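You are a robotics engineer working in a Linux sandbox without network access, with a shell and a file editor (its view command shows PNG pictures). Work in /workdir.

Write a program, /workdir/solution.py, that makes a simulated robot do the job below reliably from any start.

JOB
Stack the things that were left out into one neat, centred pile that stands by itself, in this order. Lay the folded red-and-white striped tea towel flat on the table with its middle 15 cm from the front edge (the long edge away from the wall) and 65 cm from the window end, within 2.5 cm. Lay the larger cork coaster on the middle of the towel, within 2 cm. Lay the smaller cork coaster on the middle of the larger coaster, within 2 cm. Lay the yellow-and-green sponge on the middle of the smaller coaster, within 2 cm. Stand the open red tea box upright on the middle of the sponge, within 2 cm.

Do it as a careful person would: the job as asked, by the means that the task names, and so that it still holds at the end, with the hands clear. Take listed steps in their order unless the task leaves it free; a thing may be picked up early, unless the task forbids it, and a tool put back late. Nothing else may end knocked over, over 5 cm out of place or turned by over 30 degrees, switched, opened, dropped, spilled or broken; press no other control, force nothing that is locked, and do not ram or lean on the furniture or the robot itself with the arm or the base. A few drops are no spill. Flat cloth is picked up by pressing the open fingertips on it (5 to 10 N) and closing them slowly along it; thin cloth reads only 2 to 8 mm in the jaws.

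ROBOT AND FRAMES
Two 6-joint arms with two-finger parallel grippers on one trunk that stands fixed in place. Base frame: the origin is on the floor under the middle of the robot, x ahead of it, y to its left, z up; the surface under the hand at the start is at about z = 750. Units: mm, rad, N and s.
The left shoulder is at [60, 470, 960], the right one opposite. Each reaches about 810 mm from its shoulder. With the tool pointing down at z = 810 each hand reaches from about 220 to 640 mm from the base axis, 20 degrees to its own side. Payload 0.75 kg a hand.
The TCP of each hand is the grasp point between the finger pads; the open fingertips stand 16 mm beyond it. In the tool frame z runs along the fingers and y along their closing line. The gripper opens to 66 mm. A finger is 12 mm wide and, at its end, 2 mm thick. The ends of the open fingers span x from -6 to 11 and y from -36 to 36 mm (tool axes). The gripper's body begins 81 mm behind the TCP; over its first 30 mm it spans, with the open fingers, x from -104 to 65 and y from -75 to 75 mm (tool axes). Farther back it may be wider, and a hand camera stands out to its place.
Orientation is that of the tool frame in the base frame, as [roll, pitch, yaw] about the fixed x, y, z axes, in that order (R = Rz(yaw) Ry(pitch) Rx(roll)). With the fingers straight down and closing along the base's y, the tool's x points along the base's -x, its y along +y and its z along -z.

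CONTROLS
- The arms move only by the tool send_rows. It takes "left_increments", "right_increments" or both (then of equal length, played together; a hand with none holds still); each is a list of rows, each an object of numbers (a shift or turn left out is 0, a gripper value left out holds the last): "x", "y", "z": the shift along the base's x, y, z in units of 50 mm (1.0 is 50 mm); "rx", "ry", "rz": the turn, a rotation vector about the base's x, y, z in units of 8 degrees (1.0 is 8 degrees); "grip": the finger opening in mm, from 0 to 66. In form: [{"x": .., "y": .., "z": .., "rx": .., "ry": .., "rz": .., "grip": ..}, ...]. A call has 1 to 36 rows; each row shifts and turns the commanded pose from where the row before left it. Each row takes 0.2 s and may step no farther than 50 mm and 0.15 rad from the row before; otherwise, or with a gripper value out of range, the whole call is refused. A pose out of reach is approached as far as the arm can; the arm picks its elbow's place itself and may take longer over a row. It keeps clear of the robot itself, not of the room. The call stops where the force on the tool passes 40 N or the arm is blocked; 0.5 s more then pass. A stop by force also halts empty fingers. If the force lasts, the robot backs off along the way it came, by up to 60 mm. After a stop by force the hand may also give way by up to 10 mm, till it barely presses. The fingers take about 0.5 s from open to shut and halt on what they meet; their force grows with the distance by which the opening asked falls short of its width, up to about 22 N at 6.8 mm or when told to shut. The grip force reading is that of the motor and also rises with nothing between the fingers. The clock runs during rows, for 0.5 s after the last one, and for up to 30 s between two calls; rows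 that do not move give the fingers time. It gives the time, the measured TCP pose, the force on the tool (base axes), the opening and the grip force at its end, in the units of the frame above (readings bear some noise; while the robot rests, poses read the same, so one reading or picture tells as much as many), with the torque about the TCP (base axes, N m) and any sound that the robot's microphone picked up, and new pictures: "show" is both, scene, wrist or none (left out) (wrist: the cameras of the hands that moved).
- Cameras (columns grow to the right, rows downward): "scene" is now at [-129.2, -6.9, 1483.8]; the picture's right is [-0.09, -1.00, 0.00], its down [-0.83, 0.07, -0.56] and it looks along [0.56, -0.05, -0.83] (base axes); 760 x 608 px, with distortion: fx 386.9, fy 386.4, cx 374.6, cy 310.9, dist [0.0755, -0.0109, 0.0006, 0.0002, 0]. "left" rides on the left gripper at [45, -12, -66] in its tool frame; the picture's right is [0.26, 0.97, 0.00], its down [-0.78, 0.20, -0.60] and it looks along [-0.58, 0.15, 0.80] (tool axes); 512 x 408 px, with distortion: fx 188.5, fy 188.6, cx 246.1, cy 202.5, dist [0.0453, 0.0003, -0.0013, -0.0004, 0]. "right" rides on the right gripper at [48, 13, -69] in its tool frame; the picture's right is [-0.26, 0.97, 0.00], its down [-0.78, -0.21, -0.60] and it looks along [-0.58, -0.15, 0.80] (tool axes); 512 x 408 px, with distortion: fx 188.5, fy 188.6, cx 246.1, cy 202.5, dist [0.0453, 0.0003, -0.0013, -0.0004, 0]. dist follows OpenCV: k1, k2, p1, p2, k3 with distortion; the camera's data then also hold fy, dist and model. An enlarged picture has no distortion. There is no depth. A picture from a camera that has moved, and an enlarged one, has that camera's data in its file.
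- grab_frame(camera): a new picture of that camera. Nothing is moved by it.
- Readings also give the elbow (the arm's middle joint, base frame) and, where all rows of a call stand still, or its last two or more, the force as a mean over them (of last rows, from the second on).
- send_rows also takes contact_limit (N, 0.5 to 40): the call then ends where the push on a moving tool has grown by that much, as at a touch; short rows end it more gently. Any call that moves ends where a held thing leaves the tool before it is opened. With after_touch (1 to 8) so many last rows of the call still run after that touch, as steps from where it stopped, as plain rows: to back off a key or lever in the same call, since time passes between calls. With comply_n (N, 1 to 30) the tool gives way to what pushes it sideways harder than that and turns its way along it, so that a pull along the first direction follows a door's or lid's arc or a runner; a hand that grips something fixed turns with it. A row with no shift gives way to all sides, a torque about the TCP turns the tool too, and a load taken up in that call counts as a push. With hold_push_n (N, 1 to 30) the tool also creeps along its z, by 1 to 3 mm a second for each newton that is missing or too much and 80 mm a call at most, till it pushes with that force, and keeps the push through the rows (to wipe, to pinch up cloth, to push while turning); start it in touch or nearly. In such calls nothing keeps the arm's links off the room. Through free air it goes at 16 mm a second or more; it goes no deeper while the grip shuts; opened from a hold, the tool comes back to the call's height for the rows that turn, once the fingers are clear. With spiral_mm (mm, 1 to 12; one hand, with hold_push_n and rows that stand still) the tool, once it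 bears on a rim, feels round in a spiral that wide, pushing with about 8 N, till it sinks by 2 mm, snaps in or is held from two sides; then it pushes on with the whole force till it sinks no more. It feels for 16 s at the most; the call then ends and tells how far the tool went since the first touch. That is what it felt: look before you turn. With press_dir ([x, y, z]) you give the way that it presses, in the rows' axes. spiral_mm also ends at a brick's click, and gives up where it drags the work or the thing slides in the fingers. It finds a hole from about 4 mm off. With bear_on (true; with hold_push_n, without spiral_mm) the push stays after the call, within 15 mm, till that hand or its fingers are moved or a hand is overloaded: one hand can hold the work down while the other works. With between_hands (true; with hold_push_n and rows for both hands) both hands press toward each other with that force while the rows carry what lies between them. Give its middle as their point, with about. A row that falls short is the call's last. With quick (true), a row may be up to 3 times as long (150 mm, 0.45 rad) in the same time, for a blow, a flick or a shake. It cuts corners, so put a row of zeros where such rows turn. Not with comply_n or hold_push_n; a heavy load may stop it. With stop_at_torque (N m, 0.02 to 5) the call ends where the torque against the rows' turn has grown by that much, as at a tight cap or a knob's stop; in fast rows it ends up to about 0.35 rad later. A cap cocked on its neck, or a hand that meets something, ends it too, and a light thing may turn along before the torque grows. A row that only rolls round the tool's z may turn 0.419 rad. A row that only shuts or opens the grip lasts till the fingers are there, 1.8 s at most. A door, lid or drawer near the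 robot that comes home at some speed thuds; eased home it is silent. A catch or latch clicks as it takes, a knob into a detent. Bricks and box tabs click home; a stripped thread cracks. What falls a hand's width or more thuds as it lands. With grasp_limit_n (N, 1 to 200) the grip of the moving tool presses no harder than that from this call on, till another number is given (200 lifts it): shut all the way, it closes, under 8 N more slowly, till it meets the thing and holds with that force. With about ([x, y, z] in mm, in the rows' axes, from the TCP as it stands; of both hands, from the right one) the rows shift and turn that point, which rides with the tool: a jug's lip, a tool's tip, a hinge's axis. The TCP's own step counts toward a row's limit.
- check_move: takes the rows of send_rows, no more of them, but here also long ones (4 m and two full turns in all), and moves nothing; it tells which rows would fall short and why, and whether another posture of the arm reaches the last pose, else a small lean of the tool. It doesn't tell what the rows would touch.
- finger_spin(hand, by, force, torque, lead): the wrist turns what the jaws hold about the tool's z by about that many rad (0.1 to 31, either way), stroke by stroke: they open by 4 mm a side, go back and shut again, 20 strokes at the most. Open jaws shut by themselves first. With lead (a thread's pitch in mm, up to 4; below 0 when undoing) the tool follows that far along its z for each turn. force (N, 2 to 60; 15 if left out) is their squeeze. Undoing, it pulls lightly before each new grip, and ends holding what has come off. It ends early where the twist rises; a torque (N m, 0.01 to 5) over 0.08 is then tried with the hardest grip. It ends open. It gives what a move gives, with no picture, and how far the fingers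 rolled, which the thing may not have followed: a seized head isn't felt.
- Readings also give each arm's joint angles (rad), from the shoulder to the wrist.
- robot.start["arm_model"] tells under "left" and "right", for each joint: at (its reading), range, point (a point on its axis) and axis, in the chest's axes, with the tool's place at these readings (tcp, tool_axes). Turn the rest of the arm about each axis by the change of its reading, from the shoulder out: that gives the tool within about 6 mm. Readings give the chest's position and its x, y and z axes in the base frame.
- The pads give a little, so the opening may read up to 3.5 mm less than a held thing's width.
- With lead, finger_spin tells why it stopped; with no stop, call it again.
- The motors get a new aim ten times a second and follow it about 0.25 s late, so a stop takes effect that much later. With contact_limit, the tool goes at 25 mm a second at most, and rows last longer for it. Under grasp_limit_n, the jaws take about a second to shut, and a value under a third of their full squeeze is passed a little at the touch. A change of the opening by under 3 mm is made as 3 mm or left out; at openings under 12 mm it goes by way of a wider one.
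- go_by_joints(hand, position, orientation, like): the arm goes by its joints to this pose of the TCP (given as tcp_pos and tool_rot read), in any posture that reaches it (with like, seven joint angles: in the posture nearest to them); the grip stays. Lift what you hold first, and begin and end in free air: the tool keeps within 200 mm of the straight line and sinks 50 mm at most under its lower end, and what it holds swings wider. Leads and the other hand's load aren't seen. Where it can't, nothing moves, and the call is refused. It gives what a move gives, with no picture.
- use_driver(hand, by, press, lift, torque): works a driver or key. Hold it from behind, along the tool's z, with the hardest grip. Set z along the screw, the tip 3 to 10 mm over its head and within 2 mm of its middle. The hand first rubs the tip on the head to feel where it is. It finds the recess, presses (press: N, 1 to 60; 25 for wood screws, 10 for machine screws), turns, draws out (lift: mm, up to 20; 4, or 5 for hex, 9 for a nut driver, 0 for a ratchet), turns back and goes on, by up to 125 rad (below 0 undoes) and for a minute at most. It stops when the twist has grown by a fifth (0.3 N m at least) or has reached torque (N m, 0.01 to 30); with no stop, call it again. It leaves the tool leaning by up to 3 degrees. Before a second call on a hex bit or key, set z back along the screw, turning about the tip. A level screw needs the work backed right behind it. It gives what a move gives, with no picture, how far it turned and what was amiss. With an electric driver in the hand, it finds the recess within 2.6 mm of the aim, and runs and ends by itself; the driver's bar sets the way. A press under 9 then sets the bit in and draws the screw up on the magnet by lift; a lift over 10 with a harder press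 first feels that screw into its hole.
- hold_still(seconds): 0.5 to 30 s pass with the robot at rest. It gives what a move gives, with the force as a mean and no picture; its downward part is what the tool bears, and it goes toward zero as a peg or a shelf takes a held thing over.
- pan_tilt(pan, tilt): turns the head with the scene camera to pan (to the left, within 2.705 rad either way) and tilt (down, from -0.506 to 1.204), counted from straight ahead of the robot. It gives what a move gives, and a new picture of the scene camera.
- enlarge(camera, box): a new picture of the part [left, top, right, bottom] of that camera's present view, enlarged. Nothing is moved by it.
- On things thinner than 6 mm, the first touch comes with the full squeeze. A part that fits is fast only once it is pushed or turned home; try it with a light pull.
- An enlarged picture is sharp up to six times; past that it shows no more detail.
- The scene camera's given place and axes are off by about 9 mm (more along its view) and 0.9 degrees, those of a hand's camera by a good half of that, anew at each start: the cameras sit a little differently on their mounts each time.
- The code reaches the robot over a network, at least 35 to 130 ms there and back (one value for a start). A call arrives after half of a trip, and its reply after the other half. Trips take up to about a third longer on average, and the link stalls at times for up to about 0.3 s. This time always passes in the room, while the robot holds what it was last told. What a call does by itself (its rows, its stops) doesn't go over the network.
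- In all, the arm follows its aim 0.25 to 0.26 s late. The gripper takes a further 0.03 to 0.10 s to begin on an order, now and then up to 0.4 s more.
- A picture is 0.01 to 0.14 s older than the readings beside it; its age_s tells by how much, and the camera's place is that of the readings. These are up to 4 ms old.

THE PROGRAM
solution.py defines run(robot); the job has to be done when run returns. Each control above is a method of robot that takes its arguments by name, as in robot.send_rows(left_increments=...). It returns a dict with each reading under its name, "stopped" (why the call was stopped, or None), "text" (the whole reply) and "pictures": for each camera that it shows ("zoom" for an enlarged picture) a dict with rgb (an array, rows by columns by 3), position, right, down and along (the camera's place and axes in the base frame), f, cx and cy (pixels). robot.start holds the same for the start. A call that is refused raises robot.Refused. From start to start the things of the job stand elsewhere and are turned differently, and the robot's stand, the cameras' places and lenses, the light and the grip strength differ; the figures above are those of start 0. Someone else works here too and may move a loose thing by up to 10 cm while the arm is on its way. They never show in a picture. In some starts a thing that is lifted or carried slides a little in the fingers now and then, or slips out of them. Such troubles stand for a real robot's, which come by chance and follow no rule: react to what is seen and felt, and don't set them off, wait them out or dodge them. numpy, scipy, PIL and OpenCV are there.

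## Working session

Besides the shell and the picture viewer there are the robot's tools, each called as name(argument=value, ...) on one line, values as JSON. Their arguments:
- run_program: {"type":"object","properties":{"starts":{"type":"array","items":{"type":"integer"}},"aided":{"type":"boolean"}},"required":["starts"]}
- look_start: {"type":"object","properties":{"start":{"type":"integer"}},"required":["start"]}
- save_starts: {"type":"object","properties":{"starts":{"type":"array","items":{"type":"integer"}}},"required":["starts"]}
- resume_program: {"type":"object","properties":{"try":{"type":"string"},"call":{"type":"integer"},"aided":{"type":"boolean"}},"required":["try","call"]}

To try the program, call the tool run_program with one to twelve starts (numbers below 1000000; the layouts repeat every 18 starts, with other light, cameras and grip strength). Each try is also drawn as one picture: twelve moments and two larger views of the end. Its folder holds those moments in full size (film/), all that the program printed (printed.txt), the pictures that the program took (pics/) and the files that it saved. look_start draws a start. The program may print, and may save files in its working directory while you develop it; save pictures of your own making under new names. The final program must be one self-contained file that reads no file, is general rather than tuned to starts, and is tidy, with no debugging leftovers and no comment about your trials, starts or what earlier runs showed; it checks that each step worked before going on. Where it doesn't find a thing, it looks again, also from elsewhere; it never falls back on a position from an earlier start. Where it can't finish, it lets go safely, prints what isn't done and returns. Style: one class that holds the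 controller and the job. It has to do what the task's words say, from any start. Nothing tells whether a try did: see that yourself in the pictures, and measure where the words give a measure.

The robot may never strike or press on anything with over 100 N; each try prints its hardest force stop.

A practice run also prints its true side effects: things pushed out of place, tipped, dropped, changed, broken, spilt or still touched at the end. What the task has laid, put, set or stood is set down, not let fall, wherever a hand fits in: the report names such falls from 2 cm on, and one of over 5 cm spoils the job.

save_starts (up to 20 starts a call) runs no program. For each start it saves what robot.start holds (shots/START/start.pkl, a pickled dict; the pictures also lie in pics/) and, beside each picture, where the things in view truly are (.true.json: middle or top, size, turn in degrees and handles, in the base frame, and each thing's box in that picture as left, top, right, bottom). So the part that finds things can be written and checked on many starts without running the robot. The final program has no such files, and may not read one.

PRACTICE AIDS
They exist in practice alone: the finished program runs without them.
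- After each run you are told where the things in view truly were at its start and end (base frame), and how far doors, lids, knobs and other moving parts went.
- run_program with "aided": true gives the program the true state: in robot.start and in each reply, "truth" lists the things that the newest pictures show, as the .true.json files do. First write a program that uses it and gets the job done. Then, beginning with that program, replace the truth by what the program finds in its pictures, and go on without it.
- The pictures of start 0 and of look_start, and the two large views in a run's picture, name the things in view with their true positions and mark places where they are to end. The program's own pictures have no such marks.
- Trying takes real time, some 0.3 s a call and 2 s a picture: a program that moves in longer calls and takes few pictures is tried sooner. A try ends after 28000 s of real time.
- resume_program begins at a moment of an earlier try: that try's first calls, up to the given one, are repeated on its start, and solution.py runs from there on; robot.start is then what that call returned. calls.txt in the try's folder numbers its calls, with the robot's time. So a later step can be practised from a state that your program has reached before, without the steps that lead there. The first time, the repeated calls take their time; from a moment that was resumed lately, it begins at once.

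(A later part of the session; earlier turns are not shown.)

```bash
cd /workdir; F='tea box'; grep -v "$F" runs/047_start9/log.txt | sed -n 4,200p| cut -c1-150
```

```text
 v6 measure sponge exp [598.7 259.3 758.1] <[586.5 251.8 769.8] yaw 90 tilt 0.0 sup 0.99 sh 0.99> TRUE [581.0, 247.0, 766.0] yaw None tilt None
head [-7.5 2.1 3.7] [-0. -0. -3.8]
 v8 measure tea towel exp [458.7 53.2 758.5] <[456.6 45.7 758. ] yaw -1 tilt 0.1 sup 0.81 sh 0.81> TRUE [451.0, 41.0, 758.0] yaw -91.0 tilt 0
 v10 measure coaster exp [456.6 45.7 769.5] <[473.6 49.9 769.5] yaw -0 tilt 0.0 sup 0.88 sh 0.88> TRUE [468.0, 45.0, 770.0] yaw -86.0 tilt 0
 v12 measure coaster exp [217.3 -380.7 819. ] None TRUE [468.0, 45.0, 770.0] yaw -86.0 tilt 0
 v13 measure coaster exp [217.3 -380.7 819. ] None TRUE [468.0, 45.0, 770.0] yaw -86.0 tilt 0
 measure_fallen <[217.3 -380.7 819. ] yaw -30 tilt 86.8 sup 0.86 sh 0.86> -> None
 v14 measure coaster exp [528.7 103.1 786.7] <[550. 106.4 760.4] yaw -178 tilt 100.6 sup 1.00 sh 0.86> TRUE [543.0, 101.0, 766.0] yaw -94.0 tilt 15
 v15 measure coaster exp [528.7 103.1 786.7] <[551.4 106.6 762.3] yaw -172 tilt 14.6 sup 1.00 sh 0.86> TRUE [543.0, 101.0, 766.0] yaw -94.0 tilt 15
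 measure_fallen <[528.7 103.1 786.7] yaw -176 tilt 104.3 sup 0.83 sh 0.83> -> [551.4 106.6 762.3] n [24.4 6.1 96.8] hover 2
== lay_coaster <[551.4 106.6 762.3] yaw -172 tilt 14.6 sup 1.00 sh 0.86>
== lay_flat_coaster <[551.4 106.6 762.3] yaw -172 tilt 14.6 sup 1.00 sh 0.86>
 v18 measure coaster exp [551.4 106.6 762.3] <[551.8 106.7 761.9] yaw -158 tilt 14.5 sup 0.99 sh 0.86> TRUE [543.0, 101.0, 766.0] yaw -94.0 tilt 15
== clasp_coaster <[551.8 106.7 761.9] yaw -158 tilt 14.5 sup 0.99 sh 0.86> l out [0.3 1. ] z [-9.7 -36.2 -92.7] w 12 r out [-0.3 -1. ] z [47. 42.3 -77
== point_at left <[551.8 106.7 761.9] yaw -158 tilt 14.5 sup 0.99 sh 0.86> [566.9 166.4 754.3]
 #22 swing_to l [558.7 171.8 925.1] [0.4 0.3 0.2] F [-24. 11. -4.] op 66.0 0.0 [23 50 37 22 90 9]
 #23 move l [565.3 166.8 875.8] [-1.6 0.5 -3.5] F [-13. 6. 2.] op 66.0 0.1 [23 54 39 22 85 7]
 v19 look coaster off [-7.4 -7.5 4.6] skew [-2. 0.1 0.5] sup 0.84 sh 0.84 mount 0.66 [0.3 1.1 6.1]
 #25 grip l [572.7 173.7 869.7] F [-2. 2. 3.] op 0.0 23.0 [23 54 39 22 85 7]
 #26 move l [569.2 166.8 796.1] [2.3 0.4 1.9] F [5. -1. 5.] op 0.0 23.6 [25 57 46 21 74 4]
 v20 look coaster off [-7.9 -4.8 3.2] skew [-0.8 -0.5 0.2] sup 0.79 sh 0.65 mount 0.66 [0.3 1.1 6.1]
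 #28 move l [567.3 167.8 770.7] [0.4 1.4 0.4] F [0. -1. 4.] op 0.0 22.9 [24 59 49 22 71 2]
== point_at right <[551.8 106.7 761.9] yaw -158 tilt 14.5 sup 0.99 sh 0.86> [536.7 47.1 769.4]
 #29 swing_to r [536.4 46.7 941. ] [-0.3 -0.4 1.5] F [-18. -22. -1.] op 66.0 0.1 [48 50 39 -5 52 58]
 #30 move r [536.2 46.5 893.8] [-0.4 -0.6 -0.7] F [3. 2. 7.] op 66.0 0.0 [48 51 46 -6 44 60]
 v21 look coaster off [-3.5 -14.2 -0.1] skew [-1.3 -3. 0.5] sup 0.94 sh 0.60 mount 0.67 [5.7 2.4 0.4]
 #32 grip r [539.1 61.5 890.4] F [2. 3. 6.] op 0.0 26.1 [48 51 47 -6 44 59]
 #33 move r [537.2 46.3 809.6] [0.5 -0.8 0.1] F [2. 3. 6.] op 0.0 25.9 [47 54 57 -2 31 58]
 v22 look coaster off [0.7 -14.2 -0.3] skew [-2.1 -3.6 0.8] sup 0.86 sh 0.70 mount 0.67 [5.7 2.4 0.4]
 #35 move r [536.4 47.7 784.6] [-0.3 0.6 -0.9] F [-16. -17. 5.] op 0.0 26.0 [47 58 55 0 30 57]
 #36 move l [567.7 166.6 750.5] [0.8 0.3 0.3] F [-21. 10. 5.] op 0.0 23.3 [24 61 48 23 70 1]
 #37 move l [567. 166.5 747.5] [0.1 0.1 0.3] F [15. -4. 5.] op 0.0 23.6 [24 61 49 23 69 1]
 #38 move l [568.1 166. 747.8] [1.2 -0.3 3.5] F [-23. 12. 7.] op 0.0 22.6 [24 61 48 23 69 1]
 #39 move r [537.5 48.1 768.2] [0.8 1. 2.7] F [-2. -2. 6.] op 0.0 25.2 [46 59 55 0 27 57]
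 #40 both l [568.8 158.8 747.8] [5.1 5. 3.5] F [-18. 11. 5.]
 #40 both r [540.8 57.5 766.4] [0.7 -2.2 1. ] F [-17. -20. 5.]
 #41 both l [565. 152.9 785.2] [1.4 -1. 2.1] F [-2. 1. -8.]
 #41 both r [540.2 59.6 792.7] [0.1 -0.1 0.7] F [21. 21. -10.]
 v23 measure coaster exp [551.8 106.7 794.5] <[524. 99.4 792.9] yaw -1 tilt 15.8 sup 1.00 sh 0.50> TRUE [543.0, 101.0, 766.0] yaw -95.0 tilt 15
 #43 both l [513.8 103.3 792.7] [0.6 -1. 2.2] F [23. -14. -5.]
 #43 both r [490.2 10.9 799.4] [0.5 0.7 -0.1] F [16. 17. -7.]
 v24 measure coaster exp [473.6 49.9 800.3] <[523.2 102.6 794.2] yaw 1 tilt 15.1 sup 0.77 sh 0.38> TRUE [468.0, 47.0, 770.0] yaw -86.0 tilt 0
 #45 both l [463.6 49.7 786.9] [-0.1 -1.8 2.6] F [19. -14. -6.]
 #45 both r [440.9 -41.6 793.8] [0.8 1. 0.5] F [11. 12. -8.]
 #46 both l [469.3 71.6 787.2] [-0. -1.2 2.9] F [20. -15. -5.]
 #46 both r [435.4 -63.1 795.1] [0.9 0.7 1.7] F [9. 12. -9.]
== let_go
 #47 move l [473.8 87.8 831. ] [0.3 -0.2 2.1] F [18. -14. -6.] op 0.0 23.3 [36 43 67 23 64 11]
 #48 move l [475.2 90.6 953.1] [1.5 2.8 3.1] F [10. -7. -3.] op 0.0 23.4 [36 37 54 20 81 18]
 #49 swing_to l [319.9 430.1 1055.6] [-0.1 0.1 0.6] F [10. -3. 4.] op 0.0 23.8 [11 -19 107 -1 92 10]
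 #50 move r [414.8 -83.2 831.2] [0.5 -0.1 0.7] F [11. 10. -10.] op 0.0 25.5 [46 23 113 -4 6 61]
 #51 move r [413.6 -85.1 948.2] [-1.2 -2. -1.8] F [1. 1. -10.] op 0.0 25.4 [46 10 106 -1 26 58]
 #52 swing_to r [319.9 -429.3 1054.1] [-0.1 0.7 -0.9] F [12. 4. 4.] op 0.0 25.5 [9 -18 107 0 91 9]
 v25 measure tea towel exp [456.6 45.7 758. ] <[457.2 47. 757.6] yaw -1 tilt 0.2 sup 0.87 sh 0.81> TRUE [451.0, 42.0, 758.0] yaw -91.0 tilt 0
 v27 measure coaster exp [641.9 -455.2 799.7] None TRUE [468.0, 47.0, 770.0] yaw -86.0 tilt 0
 v28 measure coaster exp [520.6 102.3 785.3] None TRUE [543.0, 101.0, 766.0] yaw -95.0 tilt 15
 v29 measure coaster exp [229.1 -244.8 837.8] None TRUE [468.0, 47.0, 770.0] yaw -86.0 tilt 0
 v30 measure coaster exp [473.6 49.9 775.5] None TRUE [468.0, 47.0, 770.0] yaw -86.0 tilt 0
 v31 measure coaster exp [473.6 49.9 775.5] <[473.7 51.6 775.4] yaw 3 tilt 0.1 sup 0.56 sh 0.56> TRUE [468.0, 47.0, 770.0] yaw -86.0 tilt 0
t 210.3
```

```bash
cd /workdir/dev; wc -l final.py; sed -n 1,420p final.py
```

```text
1196 final.py
"""Stacks the tea towel, the two coasters, the sponge and the tea box into one centred pile.

Things are found by their colours and located by fitting their outlines. The scene camera
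measures the table, whatever is carried and the pile; the left hand's camera guides the
close grasps. Lengths are in mm.
"""
from contextlib import suppress
from itertools import product
from types import SimpleNamespace as Record

import cv2
import numpy as np
from scipy.spatial.transform import Rotation

DEG = np.pi / 180
AHEAD, LEFT, UP = np.eye(3)


# ---------------------------------------------------------------- geometry

def turn(vector):
    return Rotation.from_rotvec(vector).as_matrix()


def turn_of(rot):
    return Rotation.from_matrix(rot).as_rotvec()


def unit(vector):
    return vector / np.linalg.norm(vector)


def onto(a, b):
    """The smallest turn that takes the unit vector a to b."""
    axis = np.cross(a, b)
    return turn(axis * np.arctan2(np.linalg.norm(axis), a @ b) / (np.linalg.norm(axis) + 1e-12))


def heading(angle):
    return np.array([np.cos(angle), np.sin(angle), 0.])


def bearing(vector):
    return np.arctan2(vector[1], vector[0])


def wrap(angle, period):
    return (angle + period / 2) % period - period / 2


def apart(a, b):
    return np.linalg.norm((a - b)[:2])


def at_height(point, z):
    return np.array([point[0], point[1], z])


def lengthwise(thing):
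    """The way along a thing's length that points to the left."""
    return heading(wrap(bearing(thing.rot[:, 0]) - 90 * DEG, 180 * DEG) + 90 * DEG)


def tool(azimuth, pitch, roll=0.):
    """Tool orientation with the fingers along the azimuth and pitched below the horizontal."""
    return turn(UP * azimuth) @ turn(LEFT * pitch) @ turn(AHEAD * roll) @ TOOL_AXES


def slab(length, width, corner, *heights):
    """Points of a rectangle with round corners, at each of the heights."""
    count = 48 if 2 * corner >= width else 16
    ring = heading(0)[:2] @ turn(np.outer(np.arange(.5, count) * 2 * np.pi / count, UP))[:, :2, :2]
    ring = ring * corner + np.sign(ring) * [length / 2 - corner, width / 2 - corner]
    return np.vstack([np.c_[ring, np.full(count, z)] for z in heights])


def grid(centre, span, step):
    axes = [c + np.arange(-(s // step), s // step + 1) * step for c, s in zip(centre, span)]
    return np.stack(np.meshgrid(*axes), -1).reshape(-1, 3)


# ---------------------------------------------------------------- the robot

SIDE = {'left': -1, 'right': 1}
SHOULDER = {'left': np.array([60., 470., 960.]), 'right': np.array([60., -470., 960.])}
UPPER_ARM, UPPER_BEND, FOREARM, HAND = 305.85, .19595, 300., 199.7
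TOOL_AXES = np.array([[0., 0., 1.], [0., 1., 0.], [-1., 0., 0.]])
DOWN = tool(0, 90 * DEG)
TIP = np.array([2.5, 0., 16.])
OPEN = 66.
STAND_SHADOW = 238.
POST = 50.
HEAD_PAN, HEAD_TILT = -.1, .85
HAND_PARTS = [slab(60, 150, 5, -81, -111), slab(70, 80, 5, -111, -210),
              slab(74, 50, 5, -81, -140) - 67 * AHEAD, slab(30, 50, 5, -55, -100) + 50 * AHEAD]


def fingers(opening, length):
    """The last part of both fingers as wedges, in the tool frame."""
    end = np.array([[-2.5, .2, 16], [7.5, .2, 16], [-1.5, 2.2, 16], [7.5, 2.2, 16]])
    flare = np.array([[-12.8, 3.3, -36], [7.2, 3.3, -36], [-8.8, 15.4, -36], [7.2, 15.4, -36]]) / 36
    wedge = np.vstack([end, end + flare * length]) + LEFT * opening / 2
    return [wedge, wedge * [1, -1, 1]]


def rim_tool(hand, azimuth, pitch):
    """Tool orientation with one finger above the other and the hand's camera on the robot's side."""
    return tool(azimuth, pitch, SIDE[hand] * 90 * DEG)


def chain(hand, q):
    """Elbow, wrist and tool orientation at the joint angles q."""
    side = SIDE[hand]
    swivel = turn(UP * side * q[0])
    elbow = SHOULDER[hand] + swivel @ turn(LEFT * (q[1] + UPPER_BEND))[:, 2] * UPPER_ARM
    forearm = swivel @ turn(LEFT * (q[1] + q[2] - np.pi / 2))
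    rot = forearm @ Rotation.from_euler('XYX', [side * q[3], q[4], side * q[5]]).as_matrix() @ TOOL_AXES
    return elbow, elbow + forearm[:, 0] * FOREARM, rot


def pose_at(hand, q):
    _, wrist, rot = chain(hand, q)
    return wrist + HAND * rot[:, 2], rot


def stretch(hand, tcp, rot):
    """How far the wrist is from the shoulder, as a share of the arm's length."""
    return np.linalg.norm(tcp - HAND * rot[:, 2] - SHOULDER[hand]) / (UPPER_ARM + FOREARM)


def room_for(hand, tips, rot, posts):
    """The room that the shut hand has at these places, up to what is enough: within its reach and
    beside upright posts, each given by the middle of its top."""
    corners = np.vstack(fingers(0, 90) + HAND_PARTS)[::2]
    offsets = (np.vstack([corners, corners * .7 + TIP * .3]) - TIP) @ rot.T
    points = np.vstack([tip + offsets for tip in tips])
    gaps = [np.maximum(np.linalg.norm((points - post)[:, :2], axis=1) - POST, points[:, 2] - post[2]).min()
            for post in posts]
    return min(12, *gaps, *(600 * (.98 - stretch(hand, tip - rot @ TIP, rot)) for tip in tips))


def rows_for(shift, spin, step):
    """Equal rows that make up a shift and a turn."""
    count = int(max(np.linalg.norm(shift) / step, np.linalg.norm(spin) / .145)) + 1
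    values = (np.r_[shift / 50, spin / (8 * DEG)] / count).tolist()
    return [dict(zip(('x', 'y', 'z', 'rx', 'ry', 'rz'), values)) for _ in range(count)]


def joints_for(hand, tcp, rot, forearm_roll=0.):
    """Joint angles for a pose, in the wrist posture nearest to the given roll of the forearm."""
    side, wrist = SIDE[hand], tcp - HAND * rot[:, 2] - SHOULDER[hand]
    span = np.clip(stretch(hand, tcp, rot), .1, .9999) * (UPPER_ARM + FOREARM)
    rise, swivel = np.arcsin(unit(wrist)[2]), bearing(wrist)
    lean = np.pi / 2 - rise - UPPER_BEND - np.arccos(
        (UPPER_ARM**2 + span**2 - FOREARM**2) / (2 * UPPER_ARM * span))
    dip = np.arccos((FOREARM**2 + span**2 - UPPER_ARM**2) / (2 * FOREARM * span)) - rise
    rest = (turn(UP * swivel) @ turn(LEFT * dip)).T @ rot @ TOOL_AXES.T
    postures = [np.array([side * swivel, lean, dip - lean + np.pi / 2,
                          side * np.arctan2(k * rest[1, 0], -k * rest[2, 0]),
                          k * np.arccos(np.clip(rest[0, 0], -1, 1)),
                          side * np.arctan2(k * rest[0, 1], k * rest[0, 2])]) for k in (1, -1)]
    return min(postures, key=lambda q: abs(q[3] - forearm_roll))


def friction_lags(hand, q):
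    """How far each joint trails its command, going up (first row) and going down."""
    elbow, wrist, rot = chain(hand, q)
    masses = [(1., (SHOULDER[hand] + elbow) / 2), (.9, (elbow + wrist) / 2), (.9, wrist + 80 * rot[:, 2])]
    load = 9.81e-3 * sum(m * (p - SHOULDER[hand]) for m, p in masses) @ heading(SIDE[hand] * q[0])
    return DEG * np.array([[.15, .53 - .093 * load, .15, .2, .13, .2],
                           [-.18, -.72 - .237 * load, -.9, -.2, -.38, -.2]])


# ---------------------------------------------------------------- the things

TABLE = 750.
RAISED = TABLE + 65
STEEP = 30 * DEG
FROM_FRONT, FROM_WINDOW = 150., 650.
CENTRED = 12.
TRIES = 9

# shape: convex body about the middle; half: half the height; period: turn that leaves it alike;
# bridge: widest gap in its colour; slack: how far its real outline strays from the shape;
# plain: share of its outline that shows when nothing hides it; play: how far it may sag and tilt in the hand.
TOWEL = Record(name='tea towel', colour='red', half=8.5, period=90 * DEG, bridge=18, slack=3., plain=.5,
               shape=slab(156, 156, 6, -8, 3))
COASTER = Record(name='coaster', colour='cork', half=3., period=0., bridge=3, slack=1., plain=.72,
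                 play=(8, 6, 6), shape=slab(100, 100, 50, -2, 2))
SPONGE = Record(name='sponge', colour='sponge', half=16., period=180 * DEG, bridge=3, slack=1.2, plain=.65,
                play=(7, 6, 6), shape=np.vstack([slab(95, 64.5, 8, -14, 14), slab(93, 62.5, 8, -16, 16)]))
BOX = Record(name='tea box', colour='carton', half=39., period=180 * DEG, bridge=9, slack=2.5, plain=.6,
             play=(4, 2, .7), shape=np.vstack([slab(136, 65, 3, -37), slab(134, 67, 3, 12), slab(125, 50, 3, 42)]))
ORDER = [TOWEL, COASTER, COASTER, SPONGE, BOX]


def lying_turns(kind):
    return [turn(UP * angle) for angle in np.arange(0, kind.period + 1e-3, 15 * DEG)]


def leaning_turns():
    return [np.eye(3)] + [turn(tilt * DEG * heading(way * DEG)) for tilt in (45, 80) for way in range(-180, 1, 30)]


def tilt_of(thing):
    return np.arccos(np.clip(thing.rot[2, 2], -1, 1))


def body(kind, seen):
    return seen.at + kind.shape @ seen.rot.T


def depth(kind, rot):
    """How far a thing's lowest point lies under its middle."""
    return -(kind.shape @ rot[2]).min()


def reshaped(kind, shape):
    return Record(**{**vars(kind), 'shape': shape})


# ---------------------------------------------------------------- pictures

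def make_view(picture):
    """A picture with its camera, white-balanced and sorted into the things' colours."""
    rgb = cv2.GaussianBlur(picture['rgb'].astype(np.float32), (0, 0), 1.) + 4
    glare = np.clip((rgb[..., 0] - 200) / 40, 0, 1)
    some = rgb[::4, ::4].reshape(-1, 3)
    plain = some[(some.max(1) < 1.35 * some.min(1)) & (some.sum(1) >= np.percentile(some.sum(1), 40))]
    rgb /= np.median(plain, 0) if len(plain) else some.mean()
    warm, gold = np.log(rgb[..., 0] / rgb[..., 1]), np.log(rgb[..., 1] / rgb[..., 2])
    hue, vivid, light = np.arctan2(gold, warm) / DEG, np.hypot(warm, gold), rgb.mean(2)

    def band(low, high, least, most=9.):
        return (hue > low) & (hue < high) & (vivid > least) & (vivid < most)

    red = band(-15, 22, .25)
    colours = dict(red=red, cork=band(42, 68 + 26 * glare, .22 - .08 * glare, .8), finger=(light < .6) & (vivid < .25),
                   sponge=band(72 + 8 * glare, 165, .27) & ~band(60, 80, .85),
                   carton=red | band(30, 100, .1, .3) & (light < .8))
    return Record(position=np.array(picture['position'], float),
                  axes=np.column_stack([picture[k] for k in ('right', 'down', 'along')]),
                  focal=np.array([picture['f'], picture.get('fy', picture['f'])]),
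                  centre=np.array([picture['cx'], picture['cy']]),
                  dist=np.array(picture.get('dist', np.zeros(5)), float),
                  raw=picture['rgb'], rgb=rgb, colours=colours, blind=np.zeros_like(light))


def flatten(view, points):
    local = (points - view.position) @ view.axes
    return local[..., :2] / np.maximum(local[..., 2:], 5)


def project(view, points):
    x, y = np.moveaxis(np.clip(flatten(view, points), -2.5, 2.5), -1, 0)
    k1, k2, p1, p2, _ = view.dist
    r = x * x + y * y
    k = 1 + k1 * r + k2 * r * r
    return view.centre + view.focal * np.stack([x * k + 2 * p1 * x * y + p2 * (r + 2 * x * x),
                                                y * k + 2 * p2 * x * y + p1 * (r + 2 * y * y)], -1)


def rays(view, pixels):
    flat = ((pixels - view.centre) / view.focal).reshape(-1, 1, 2)
    flat = cv2.undistortPoints(flat, np.eye(3), view.dist)[:, 0]
    return np.c_[flat, np.ones(len(flat))] @ view.axes.T


def scale_at(view, point):
    """Pixels per mm."""
    return view.focal[0] / max((point - view.position) @ view.axes[:, 2], 40)


def sample(image, pixels, outside=0):
    return cv2.remap(image, pixels.astype(np.float32), None, cv2.INTER_LINEAR, borderValue=outside)


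def outline(view, points, gap=2.):
    """Evenly spread spots on a convex body's silhouette, their pixels and outward normals."""
    ring = points[cv2.convexHull(flatten(view, points).astype(np.float32), returnPoints=False)[:, 0]]
    ring = np.vstack([ring, ring[:1]])
    way = np.r_[0, np.cumsum(np.linalg.norm(np.diff(ring, axis=0), axis=1))]
    marks = np.arange(gap / 2, way[-1] - .1, gap)
    spots, ahead = (np.column_stack([np.interp(marks + d, way, c) for c in ring.T]) for d in (0, .05))
    pixels = project(view, spots)
    along = project(view, ahead) - pixels
    return spots, pixels, along[:, ::-1] * [1, -1] / (np.linalg.norm(along, axis=1, keepdims=True) + 1e-9)


def blank_out(view, points, margin):
    """Marks what lies behind a convex body, and a margin of pixels round it, as not seen."""
    polygon = [np.int32(outline(view, points)[1])]
    cv2.fillPoly(view.blind, polygon, 1)
    cv2.polylines(view.blind, polygon, True, 1, int(2 * margin) + 1)


def trace(view, mask, pixels, normals, reach):
    """How far along each normal the mask ends, whether it does, and whether the spot is seen."""
    steps = np.arange(-reach - 4, reach + 5)
    lines = pixels[:, None] + steps[:, None] * normals[:, None]
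    inside, blind = (np.lib.stride_tricks.sliding_window_view(a, 9, axis=1)
                     for a in (sample(mask, lines), sample(view.blind, lines, 1)))
    fall, clear = inside @ np.sign(np.arange(4, -5, -1)) / 4, blind.max(-1) < .5
    rgb = sample(view.rgb, lines)
    contrast = np.linalg.norm(rgb[:, 5:-3] - rgb[:, 3:-5], axis=-1)
    score = clear * (fall > .45) * fall * contrast
    best = np.argmax(score * np.exp(-.7 * (steps[4:-4] / reach)**2), 1)
    peak = (np.abs(np.arange(2 * reach + 1) - best[:, None]) <= 1) * contrast**3
    return peak @ steps[4:-4] / (peak.sum(1) + 1e-12), score.max(1) > .02, clear[:, reach]


def fit(view, mask, parts, at, rot, spread, twist, slack, gap=2.):
    """Shifts and turns convex parts until their silhouettes lie on the mask's edges.

    spread (mm) and twist (degrees) tell how well the given pose is known about each axis.
    The result's share is how much of the outline was matched, its support how much of what
    could be seen.
    """
    prior = np.r_[spread * np.ones(3), twist * np.ones(3) * DEG]**-2
    first_at, first_rot = at, rot
    scale = scale_at(view, at)
    allowed = max(2., slack * scale)
    for reach in np.maximum(scale * np.array([12, 12, 8, 8, 5, 5, 3, 3, 2, 2]), 2 * allowed).astype(int):
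        outlines = [outline(view, at + part @ rot.T, gap) for part in parts]
        spots, pixels, normals = map(np.vstack, zip(*outlines))
        offset, found, seen = trace(view, mask, pixels, normals, reach)
        if found.sum() < 10:
            return Record(at=at, rot=rot, support=0., share=0.)
        spots, pixels, normals, offset = spots[found], pixels[found], normals[found], offset[found]
        slope = np.column_stack([((project(view, spots + .1 * axis) - pixels) * normals).sum(1) / .1
                                 for axis in np.eye(3)])
        slope = np.c_[slope, np.cross(spots - at, slope)]
        pull, step = prior * np.r_[first_at - at, turn_of(first_rot @ rot.T)], np.zeros(6)
        for width in np.maximum(reach / np.array([1, 2, 3, 3]), allowed):
            weighted = slope.T * gap / 2 / allowed**2 / (1 + ((offset - slope @ step) / width)**2)**2
            step = np.linalg.solve(weighted @ slope + np.diag(prior), weighted @ offset + pull)
        at, rot = at + step[:3], turn(step[3:]) @ rot
    matched = np.sum(np.abs(offset - slope @ step) < allowed)
    return Record(at=at, rot=rot, support=matched / np.sum(seen | found), share=matched / len(seen))


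def locate(view, kind, places, rots, spread, twist, count=1):
    """Fits of a thing, best first, begun from those of the poses that its colour fills best."""
    middle = places.mean(0)
    size = int(kind.bridge * scale_at(view, middle)) | 1
    mask = cv2.morphologyEx(view.colours[kind.colour].astype(np.float32), cv2.MORPH_CLOSE, np.ones((size, size)))
    hopeful = np.where(view.blind > 0, .4, mask).astype(np.float32)
    scores = []
    for rot in rots:
        rim = outline(view, middle + kind.shape @ rot.T, 12.)[0] - middle
        core, inner, outer = (sample(hopeful, project(view, places[:, None] + k * rim), .4).mean(1)
                              for k in (.5, .85, 1.15))
        scores.append(core / 2 + inner - outer)
    best, scores, fits = np.argmax(scores, 0), np.max(scores, 0), []
    while len(fits) < count and scores.max() > .35:
        i = scores.argmax()
        fits.append(fit(view, mask, [kind.shape], places[i], rots[best[i]], spread, twist, kind.slack))
        scores[np.linalg.norm(places - places[i], axis=1) < 70] = 0
    return sorted(fits, key=lambda found: -found.share)


def level(view):
    """The turn of the camera that makes the room's straight edges run along the base's axes."""
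    ends = cv2.createLineSegmentDetector().detect(cv2.cvtColor(view.raw, cv2.COLOR_RGB2GRAY))[0].reshape(-1, 4)
    length = np.linalg.norm(ends[:, :2] - ends[:, 2:], axis=1)
    ends, length = ends[length > 25], length[length > 25]
    planes = np.cross(rays(view, ends[:, :2]), rays(view, ends[:, 2:]))
    planes /= np.linalg.norm(planes, axis=1, keepdims=True)
    fix = np.zeros(3)
    for width in DEG * np.array([1.5, 1.5, 1, 1, .6, .6, .4, .4]):
        normals = planes @ turn(fix).T
        axes = np.eye(3)[np.abs(normals).argmin(1)]
        miss, slope = (normals * axes).sum(1), np.cross(normals, axes)
        weighted = slope.T * (np.minimum(length, 150) / 30)**2 / (1 + (miss / width)**2)**2
        fix = fix - np.linalg.solve(weighted @ slope + np.eye(3), weighted @ miss + fix)
    return turn(fix)


def table_edge(view, origin, outward, far, half_length, faint=.2):
    """The first long straight edge where the light top ends: a point on it and its normal.

    The top's own edge may be only faint times as strong as that of the table's side just beyond it.
    """
    steps, along = np.arange(0, far, 1.5), np.linspace(-half_length, half_length, 61)
    slants = [turn(UP * angle) @ outward for angle in np.arange(-7, 7.1, .5) * DEG]
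    wide = int(np.ceil(1.2 / scale_at(view, origin)))
    shade, drops = np.ascontiguousarray(view.rgb[..., 2]), []
    for normal in slants:
        pixels = project(view, origin + steps[:, None] * normal + along[:, None, None] * np.cross(UP, normal))
        values = np.ma.masked_array(sample(shade, pixels), sample(view.blind, pixels, 1) > 0)
        drop = values[:, :-2 * wide] - values[:, 2 * wide:]
        drops.append(np.ma.median(drop, 0).filled(0) * (drop.count(0) > 15))
    drops = np.array(drops)
    strong = np.flatnonzero(drops.max(0) > .18)
    if not len(strong):
        raise RuntimeError("the table's edge is not to be seen")
    first = max(strong[0] - 14, 0)
    drops = drops[:, first:strong[0] + 30]
    slant = drops.max(1).argmax()
    profile = np.r_[drops[slant], 0]
    step = np.argmax((profile[:-1] > faint * profile.max()) & (profile[:-1] > profile[1:]))
    return Record(at=origin + steps[first + step + wide] * slants[slant], normal=slants[slant])


# ---------------------------------------------------------------- controller and job

class PileJob:
    """Drives the two soft arms and builds the pile.

    All places are kept as the scene camera sees them. Hand poses are those of the middle between
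    the fingertips; offset and skew tell how a hand's readings differ from that, as last seen.
    A coaster is underway from when it leaves its stand until it is set down; falling doesn't count.
    """

    def __init__(self, robot):
        self.robot = robot
        self.state = dict(robot.start)
        self.aim = {hand: self.tcp(hand) for hand in SIDE}
        self.wish = dict(self.aim)
        self.trim = {hand: np.zeros((2, 6)) for hand in SIDE}
```

```bash
cd /workdir/dev; sed -n 420,800p final.py
```

```text
        self.trim = {hand: np.zeros((2, 6)) for hand in SIDE}
        self.skew = {hand: np.eye(3) for hand in SIDE}
        self.offset = {hand: np.zeros(3) for hand in SIDE}
        self.mount = {hand: Record(at=np.zeros(3), rot=np.eye(3), share=0.) for hand in SIDE}
        self.head_turn, self.head_shift = np.eye(3), np.zeros(3)
        self.scene = self.goal = self.holder = self.right_aim = None
        self.pile, self.stands, self.trail, self.hidden = [], [], [], []
        self.underway = False

    # ------------------------------------------------------------ moving

    def call(self, control, **arguments):
        try:
            reply = getattr(self.robot, control)(**arguments)
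        except self.robot.Refused as refusal:
            raise RuntimeError('%s was refused (%s)' % (control, refusal)) from refusal
        self.state.update(reply)
        return reply

    def tcp(self, hand):
        return (np.array(self.state[hand + '_tcp_pos'], float),
                Rotation.from_euler('xyz', self.state[hand + '_tool_rot']).as_matrix())

    def joints(self, hand):
        return np.delete(self.state[hand + '_joint angles'], 2)

    def opening(self, hand):
        return self.state[hand + '_opening']

    def squeeze(self, hand):
        return self.state[hand + '_grasp_force']

    def pose(self, hand):
        tcp, rot = self.tcp(hand)
        rot = self.skew[hand] @ rot
        return tcp + rot @ TIP - self.offset[hand], rot

    def as_read(self, hand, tip, rot):
        return tip - rot @ TIP + self.offset[hand], self.skew[hand].T @ rot

    def target(self, hand, tip, rot):
        """The readings that the hand is to show at a pose."""
        tcp, rot = self.as_read(hand, tip, rot)
        if stretch(hand, tcp, rot) > .998:
            raise RuntimeError('a pose is out of reach')
        return tcp, rot

    def in_reach(self, hand, tip, rot):
        """The place, drawn toward the shoulder as far as the arm needs."""
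        while stretch(hand, *self.as_read(hand, tip, rot)) > .975:
            tip = tip + 5 * unit(SHOULDER[hand] - tip)
        return tip

    def holds(self, hand):
        return self.opening(hand) > 1.5 and self.squeeze(hand) > .6

    def check_hold(self, hand):
        if self.holder == hand and not self.holds(hand):
            raise RuntimeError('the %s hand has lost its hold' % hand)

    def play(self, rows, **options):
        """Plays each hand's rows; False where they ended early because the hold on a thing changed.

        After a stop, or a row that fell short, the command keeps its lead on the hand.
        """
        count = max(map(len, rows.values()))
        for i in range(0, count, 36):
            part = {hand + '_increments': (own + [{}] * count)[i:min(i + 36, count)] for hand, own in rows.items()}
            reply = self.call('send_rows', **part, **options)
            for hand in rows:
                if reply['stopped'] or hand + ' hand out of reach' in reply['text']:
                    (tcp, rot), (wish, wish_rot), (aim, aim_rot) = self.tcp(hand), self.wish[hand], self.aim[hand]
                    self.wish[hand], self.aim[hand] = (tcp, rot), (tcp + aim - wish, aim_rot @ wish_rot.T @ rot)
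            if reply['stopped'] and 'left the tool' not in reply['stopped']:
                raise RuntimeError('an arm was stopped (%s)' % reply['stopped'])
            if reply['stopped']:
                return False
        return True

    def plan(self, hand, start, end, count):
        """Rows for a straight move between two poses, with each joint's command set ahead by what it trails."""
        shift, swing = end[0] - start[0], turn_of(end[1] @ start[1].T)
        q = mark = joints_for(hand, *start, self.joints(hand)[3])
        lag, way, commands = joints_for(hand, *self.aim[hand], q[3]) - q, np.zeros(6), [self.aim[hand]]
        for share in np.arange(1, count + 1) / count:
            ahead = joints_for(hand, start[0] + shift * share, turn(swing * share) @ start[1], q[3])
            moved = np.abs(ahead - mark) > .06 * DEG
            way, mark = np.where(moved, np.sign(ahead - mark), way), np.where(moved, ahead, mark)
            lag = np.select([way > 0, way < 0], list(friction_lags(hand, ahead) + self.trim[hand]), lag)
            if len(commands) == 1:
                commands.append(pose_at(hand, q + lag))
            q = ahead
            commands.append(pose_at(hand, q + lag))
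        rows = []
        for (here, here_rot), (there, there_rot) in zip(commands, commands[1:]):
            rows += rows_for(there - here, turn_of(there_rot @ here_rot.T), 48.)
        self.wish[hand], self.aim[hand] = end, commands[-1]
        return Record(rows=rows + [{}], joints=q, way=way)

    def move(self, hand, tip, rot, step=20., count=None, grip=None, free=True):
        """A straight move. A free one, which touches nothing, also trims the model of the joints' lags."""
        if self.holder == hand:
            self.trail.append(self.pose(hand))
        start, end = self.tcp(hand), self.target(hand, tip, rot)
        needed = max(np.linalg.norm(end[0] - start[0]) / step, np.linalg.norm(turn_of(end[1] @ start[1].T)) / .1)
        plan = self.plan(hand, start, end, count or int(needed) + 1)
        if grip is not None:
            for row, width in zip(plan.rows, np.linspace(self.opening(hand), grip, len(plan.rows))[1:]):
                row['grip'] = float(np.clip(width, 0, OPEN))
        if not self.play({hand: plan.rows}):
            self.check_hold(hand)
            return self.move(hand, tip, rot, step, count, grip, free)
        self.check_hold(hand)
        if free:
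            miss = plan.joints - joints_for(hand, *self.tcp(hand), plan.joints[3])
            miss[[3, 5]] *= abs(np.sin(plan.joints[4]))
            self.trim[hand] = np.clip(self.trim[hand] + .8 * miss * [plan.way > 0, plan.way < 0], -.8 * DEG, .8 * DEG)

    def move_both(self, shifts, step):
        """Shifts where the two hands are told to be, in step, so that a push between them stays."""
        count = int(max(map(np.linalg.norm, shifts.values())) / step) + 1
        rows = {hand: self.plan(hand, self.wish[hand], (self.wish[hand][0] + shift, self.wish[hand][1]), count).rows
                for hand, shift in shifts.items()}
        if not self.play(rows):
            raise RuntimeError('the hands have lost their hold')

    def settle(self, hand, tip, rot, within=1.5, step=15.):
        for _ in range(4):
            self.move(hand, tip, rot, step)
            if np.linalg.norm(self.pose(hand)[0] - tip) < within:
                break

    def swing_to(self, hand, tip, rot):
        """Goes by the joints through free air, with a held thing in short stages; this also sets the command anew."""
        here, forearm_roll = self.joints(hand), self.joints(hand)[3]
        if np.linalg.norm(turn_of(rot @ self.pose(hand)[1].T)) > 30 * DEG:
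            self.skew[hand], self.offset[hand], forearm_roll = np.eye(3), np.zeros(3), 0.
        wish = self.target(hand, tip, rot)
        there = joints_for(hand, *wish, forearm_roll)
        there = there + np.where(there > here, *friction_lags(hand, there))
        stages = int(np.abs(there - here).max() / (12 * DEG)) + 1 if self.holder == hand else 1
        for q in np.linspace(here, there, stages + 1)[1:]:
            tcp, rot = pose_at(hand, q)
            reply = self.call('go_by_joints', hand=hand, position=tcp.tolist(), like=np.insert(q, 2, 0).tolist(),
                              orientation=Rotation.from_matrix(rot).as_euler('xyz').tolist())
            self.wish[hand] = self.aim[hand] = self.tcp(hand)
            if reply['stopped']:
                raise RuntimeError('the %s arm was stopped (%s)' % (hand, reply['stopped']))
            self.check_hold(hand)
        self.wish[hand], self.aim[hand] = wish, (tcp, rot)

    def grip(self, hand, *widths, wait=3, **options):
        rows = [{'grip': float(width)} for width in widths] + [{}] * wait
        if not self.play({hand: rows}, **options):
            self.play({hand: rows[-wait - 1:]}, **options)

    def lift_off(self, hand):
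        """Lifts a pressing hand, whose command has crept, and sets the command anew.

        The soft arm unloads along a line that slants away from the shoulder.
        """
        start = self.pose(hand)[0]
        slant = UP + .35 * heading(bearing(start - SHOULDER[hand]))
        self.play({hand: rows_for(35 * slant, np.zeros(3), 7.)})
        for _ in range(4):
            if self.pose(hand)[0][2] < start[2] + 40:
                self.play({hand: rows_for(35 * UP, np.zeros(3), 10.)})
        tip, rot = self.pose(hand)
        self.swing_to(hand, self.in_reach(hand, tip + 50 * UP, rot), rot)

    def park(self, hand):
        """Takes the hand up and aside, out of the scene camera's way."""
        (tip, rot), place = self.pose(hand), np.array([320., -430. * SIDE[hand], 1055.])
        if tip[2] < 920:
            self.move(hand, self.in_reach(hand, at_height(tip, 950), rot), rot, step=25., free=False)
        if np.linalg.norm(tip - place) > 40:
            self.swing_to(hand, place, DOWN)

    # ------------------------------------------------------------ looking

    def scene_view(self, picture):
        view = make_view(picture)
        view.position, view.axes = view.position + self.head_shift, view.axes @ self.head_turn
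        for hand in SIDE:
            tip, rot = self.pose(hand)
            for part in fingers(self.opening(hand), 90) + HAND_PARTS:
                blank_out(view, tip + (part - TIP) @ rot.T, 5 * scale_at(view, tip))
        for part in self.hidden:
            blank_out(view, part, 2)
        return view

    def survey(self, pan=HEAD_PAN):
        self.scene = self.scene_view(self.call('pan_tilt', pan=pan, tilt=HEAD_TILT)['pictures']['scene'])

    def close_up(self, point, radius=150.):
        height, width = self.scene.blind.shape
        half = max(radius * scale_at(self.scene, point), width / 12) * np.array([1, height / width])
        middle = np.clip(project(self.scene, point), half, [width, height] - half)
        box = np.r_[middle - half, middle + half].astype(int).tolist()
        return self.scene_view(self.call('enlarge', camera='scene', box=box)['pictures']['zoom'])

    def hand_view(self, hand):
        """A picture of a hand's camera, whose place on the hand is found from the fingers in it."""
        view = make_view(self.call('grab_frame', camera=hand)['pictures'][hand])
        tcp, rot = self.tcp(hand)
        view.position, view.axes = rot.T @ (view.position - tcp), rot.T @ view.axes
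        if self.opening(hand) > OPEN - 3:
            seen = Record(at=np.zeros(3))
            for _ in range(2):
                seen = fit(view, view.colours['finger'].astype(np.float32), fingers(self.opening(hand), 30),
                           seen.at, np.eye(3), 6., .3, .5, gap=1.)
            self.mount[hand] = max(seen, self.mount[hand], key=lambda found: found.share)
        mount = self.mount[hand]
        view.position, view.axes = mount.rot.T @ (view.position - mount.at), mount.rot.T @ view.axes
        for finger in fingers(self.opening(hand), 60):
            blank_out(view, finger, 3 if mount.share > .45 else 12)
        tip, rot = self.pose(hand)
        view.position, view.axes = tip + rot @ (view.position - TIP), rot @ view.axes
        return view

    def hand_look(self, hand, kind, thing, span):
        """Finds a known thing with a hand's camera and learns from it where the hand really is."""
        view = self.hand_view(hand)
        places = grid(thing.at, [span, span, span / 2], span / 7)
        fits = locate(view, kind, places, [thing.rot], 15., [3 / kind.slack, 3 / kind.slack, 6.])
        if not fits or fits[0].support < .83 * kind.plain or fits[0].share < .3:
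            raise RuntimeError('the %s is not where it was' % kind.name)
        seen, (tip, rot) = fits[0], self.pose(hand)
        fix = thing.rot @ seen.rot.T if kind.period else onto(seen.rot[:, 2], thing.rot[:, 2])
        self.skew[hand] = fix @ self.skew[hand]
        self.offset[hand] = self.offset[hand] + self.pose(hand)[0] - thing.at - fix @ (tip - seen.at)
        view.position, view.axes = thing.at + fix @ (view.position - seen.at), fix @ view.axes
        return view

    def measure(self, kind, at, rot=None, span=30., rise=.5, tilt=(.2, .2), least=None):
        """Where the scene camera sees a thing near a place, or None; rise and tilt are its freedom."""
        view = self.close_up(at)
        for other, seen in self.pile:
            if other is not TOWEL and (kind is TOWEL or kind is other):
                blank_out(view, body(other, seen), 3)
        rots = lying_turns(kind) if rot is None else [turn(UP * angle * DEG) @ rot for angle in (0, -10, 10)]
        fits = locate(view, kind, grid(at, [span, span, 0], 4.), rots, [20., 20., rise], [*tilt, 10.])
        return fits[0] if fits and fits[0].share > (least or kind.plain) and fits[0].support > .5 else None

    def confirm(self, kind, seen, within):
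        """Looks once more at a thing, as someone may have moved it."""
        again = self.measure(kind, seen.at, seen.rot, least=.25)
        if not again or apart(again.at, seen.at) > within:
            raise RuntimeError('the %s is not where it was' % kind.name)
        return again

    def hover(self, coaster):
        """How far a coaster, as it is seen, is from lying on something or leaning on a stand."""
        points = body(COASTER, coaster)
        foot, crest = points[points[:, 2].argmin()], points[points[:, 2].argmax()]
        over_pile = min(apart(foot, self.top()), apart(coaster.at, self.top())) < 95
        gap = max(TABLE - foot[2], foot[2] - (self.top()[2] if over_pile else TABLE), 0) * (foot[2] < RAISED)
        if tilt_of(coaster) > STEEP and self.stands:
            gap += max(min(apart(crest, stand) for stand in self.stands) - POST, 0)
        return gap

    def measure_fallen(self, rough):
        """A coaster that may be tilted, or None. Its outline fits two poses, of which one hovers."""
        twin = turn(np.pi * unit(self.scene.position - rough.at)) @ rough.rot
        poses = [self.measure(COASTER, rough.at, rot, 12., 60., (15, 15), least=.45) for rot in (rough.rot, twin)]
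        return min((seen for seen in poses if seen and self.hover(seen) < 15), key=self.hover, default=None)

    def search(self, kind, count, rise=.5):
        """Up to count things of a kind in the scene camera's view, other than on the pile."""
        height, rise = (TABLE + 80, 60.) if kind is COASTER else (TABLE + kind.half, rise)
        fallen = kind is COASTER and self.underway
        rots, tilt = (leaning_turns(), 15.) if fallen else (lying_turns(kind), .2)
        places = grid([480., 0., height], [330., 580., 0.], 10.)
        if self.pile and kind is not TOWEL:
            places = places[np.linalg.norm(project(self.scene, places) - project(self.scene, self.top()), axis=1)
                            > 55 * scale_at(self.scene, self.top())]
        found = []
        for rough in locate(self.scene, kind, places, rots, [20., 20., rise], [tilt, tilt, 10.], count + 3):
            if len(found) < count and rough.share > .3:
                seen = self.measure_fallen(rough) if fallen else self.measure(kind, rough.at, rough.rot, 12., rise)
                if seen and all(apart(seen.at, other.at) > 20 for other in found):
                    found.append(seen)
        return found

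    def find(self, kind):
        """The next thing of a kind for the pile, looked for also with the head turned to both sides.

        The coasters look alike in size, so the one nearer to the window is taken as the larger;
        one that has left its stand comes first.
        """
        count = max(sum(other is kind for other in ORDER[len(self.pile):]), 1)
        for aside in (0, 0, .4, -.4):
            self.survey(HEAD_PAN + aside)
            found = self.search(kind, count)
            if len(found) == count:
                break
            self.underway |= kind is COASTER
        if aside:
            self.survey()
        if len(found) < count:
            raise RuntimeError('the %s is not to be seen' % kind.name)
        self.stands = self.stands or [seen.at for seen in found if kind is COASTER]
        return min(found, key=lambda seen: (seen.at[2] > RAISED, seen.at[1]))

    def top(self):
        """The middle of the pile's top, or the towel's place while there is no pile."""
        if not self.pile:
            return self.goal
        kind, seen = self.pile[-1]
        return seen.at + UP * kind.half

    def on_pile(self, kind):
        """The thing, if it lies on top of the pile.

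        One coaster on the other hardly shows, so it counts as lying there only if it is nowhere else.
        """
        at = self.top() + kind.half * UP
        if not self.pile or self.pile[-1][0] is not kind:
            return self.measure(kind, at, span=60.)
        self.survey()
        one, both = reshaped(kind, kind.shape), reshaped(kind, slab(100, 100, 50, -8, 2))
        if self.search(kind, 1) or self.underway and self.measure(one, self.pile[-1][1].at, least=.85):
            return None
        return self.measure(kind, at, span=60., least=.2) or self.measure(both, at, least=.4)

    def calibrate(self):
        """Places the hands' cameras while the fingers stand out against the light table, levels the
        scene camera by the room's edges and takes its height from the sponge's size."""
        for hand in SIDE:
            self.hand_view(hand)
            self.park(hand)
            self.hand_view(hand)
        self.survey()
        self.head_turn = self.scene.axes.T @ level(self.scene) @ self.scene.axes
        self.survey()
        for sponge in self.search(SPONGE, 1, 12.):
            self.head_shift = UP * (TABLE + SPONGE.half - sponge.at[2])

    # ------------------------------------------------------------ towel

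    def find_goal(self, towel):
        """The towel's place, measured from the table's window end and front edge.

        Where the robot's own stand may hide the front edge, the hand's camera looks at it.
        """
        window = table_edge(self.scene, np.array([towel.at[0] + 200, 0, TABLE]), -LEFT, 1100, 250)
        front = table_edge(self.scene, np.array([towel.at[0] + 50, 0, TABLE]), -AHEAD, 500, 400)
        if front.at[0] < STAND_SHADOW:
            self.hidden = [np.array([front.at[0] - 50, towel.at[1], TABLE]) + slab(100, 300, 1, 0)]
            towel = self.confirm(TOWEL, towel, 20)
            self.swing_to('left', np.array([front.at[0] + 25, towel.at[1], 990.]), tool(-15 * DEG, 90 * DEG))
            view = self.hand_look('left', TOWEL, towel, 56.)
            blank_out(view, body(TOWEL, towel), 6)
            edge = table_edge(view, at_height(towel.at, TABLE), -AHEAD, 400, 200, faint=.7)
            front.at = front.at + front.normal * np.clip((edge.at - front.at) @ front.normal, 0, 45)
            self.skew['left'], self.offset['left'] = np.eye(3), np.zeros(3)
            self.park('left')
            self.confirm(TOWEL, towel, 5)
        normals = np.array([window.normal, front.normal])
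        reaches = [window.at @ window.normal - FROM_WINDOW, front.at @ front.normal - FROM_FRONT]
        return np.r_[np.linalg.solve(normals[:, :2], reaches), TABLE]

    def slide_towel(self, towel, place, spin=0.):
        """Presses the open fingertips on the towel and slides it to a place, turning it by spin.

        A towel that may already bear something is pressed on its border.
        """
        azimuth, top = bearing(place - SHOULDER['left']) - spin, towel.at + TOWEL.half * UP
        if self.pile:
            azimuth += wrap(bearing(towel.rot[:, 0]) - azimuth, TOWEL.period)
            top = top - 65 * heading(azimuth)
        rot = tool(azimuth, 78 * DEG)
        self.swing_to('left', top + 140 * UP, rot)
        if self.pile:
            self.move('left', top + 100 * UP, rot, grip=OPEN)
            self.hand_look('left', TOWEL, towel, 42.)
        self.move('left', top + 15 * UP, rot, grip=OPEN)
        towel = self.confirm(TOWEL, towel, 10)
        pressing = dict(hold_push_n=6, press_dir=[0, 0, -1])
        try:
            self.play({'left': [{}] * 8}, **pressing)
```

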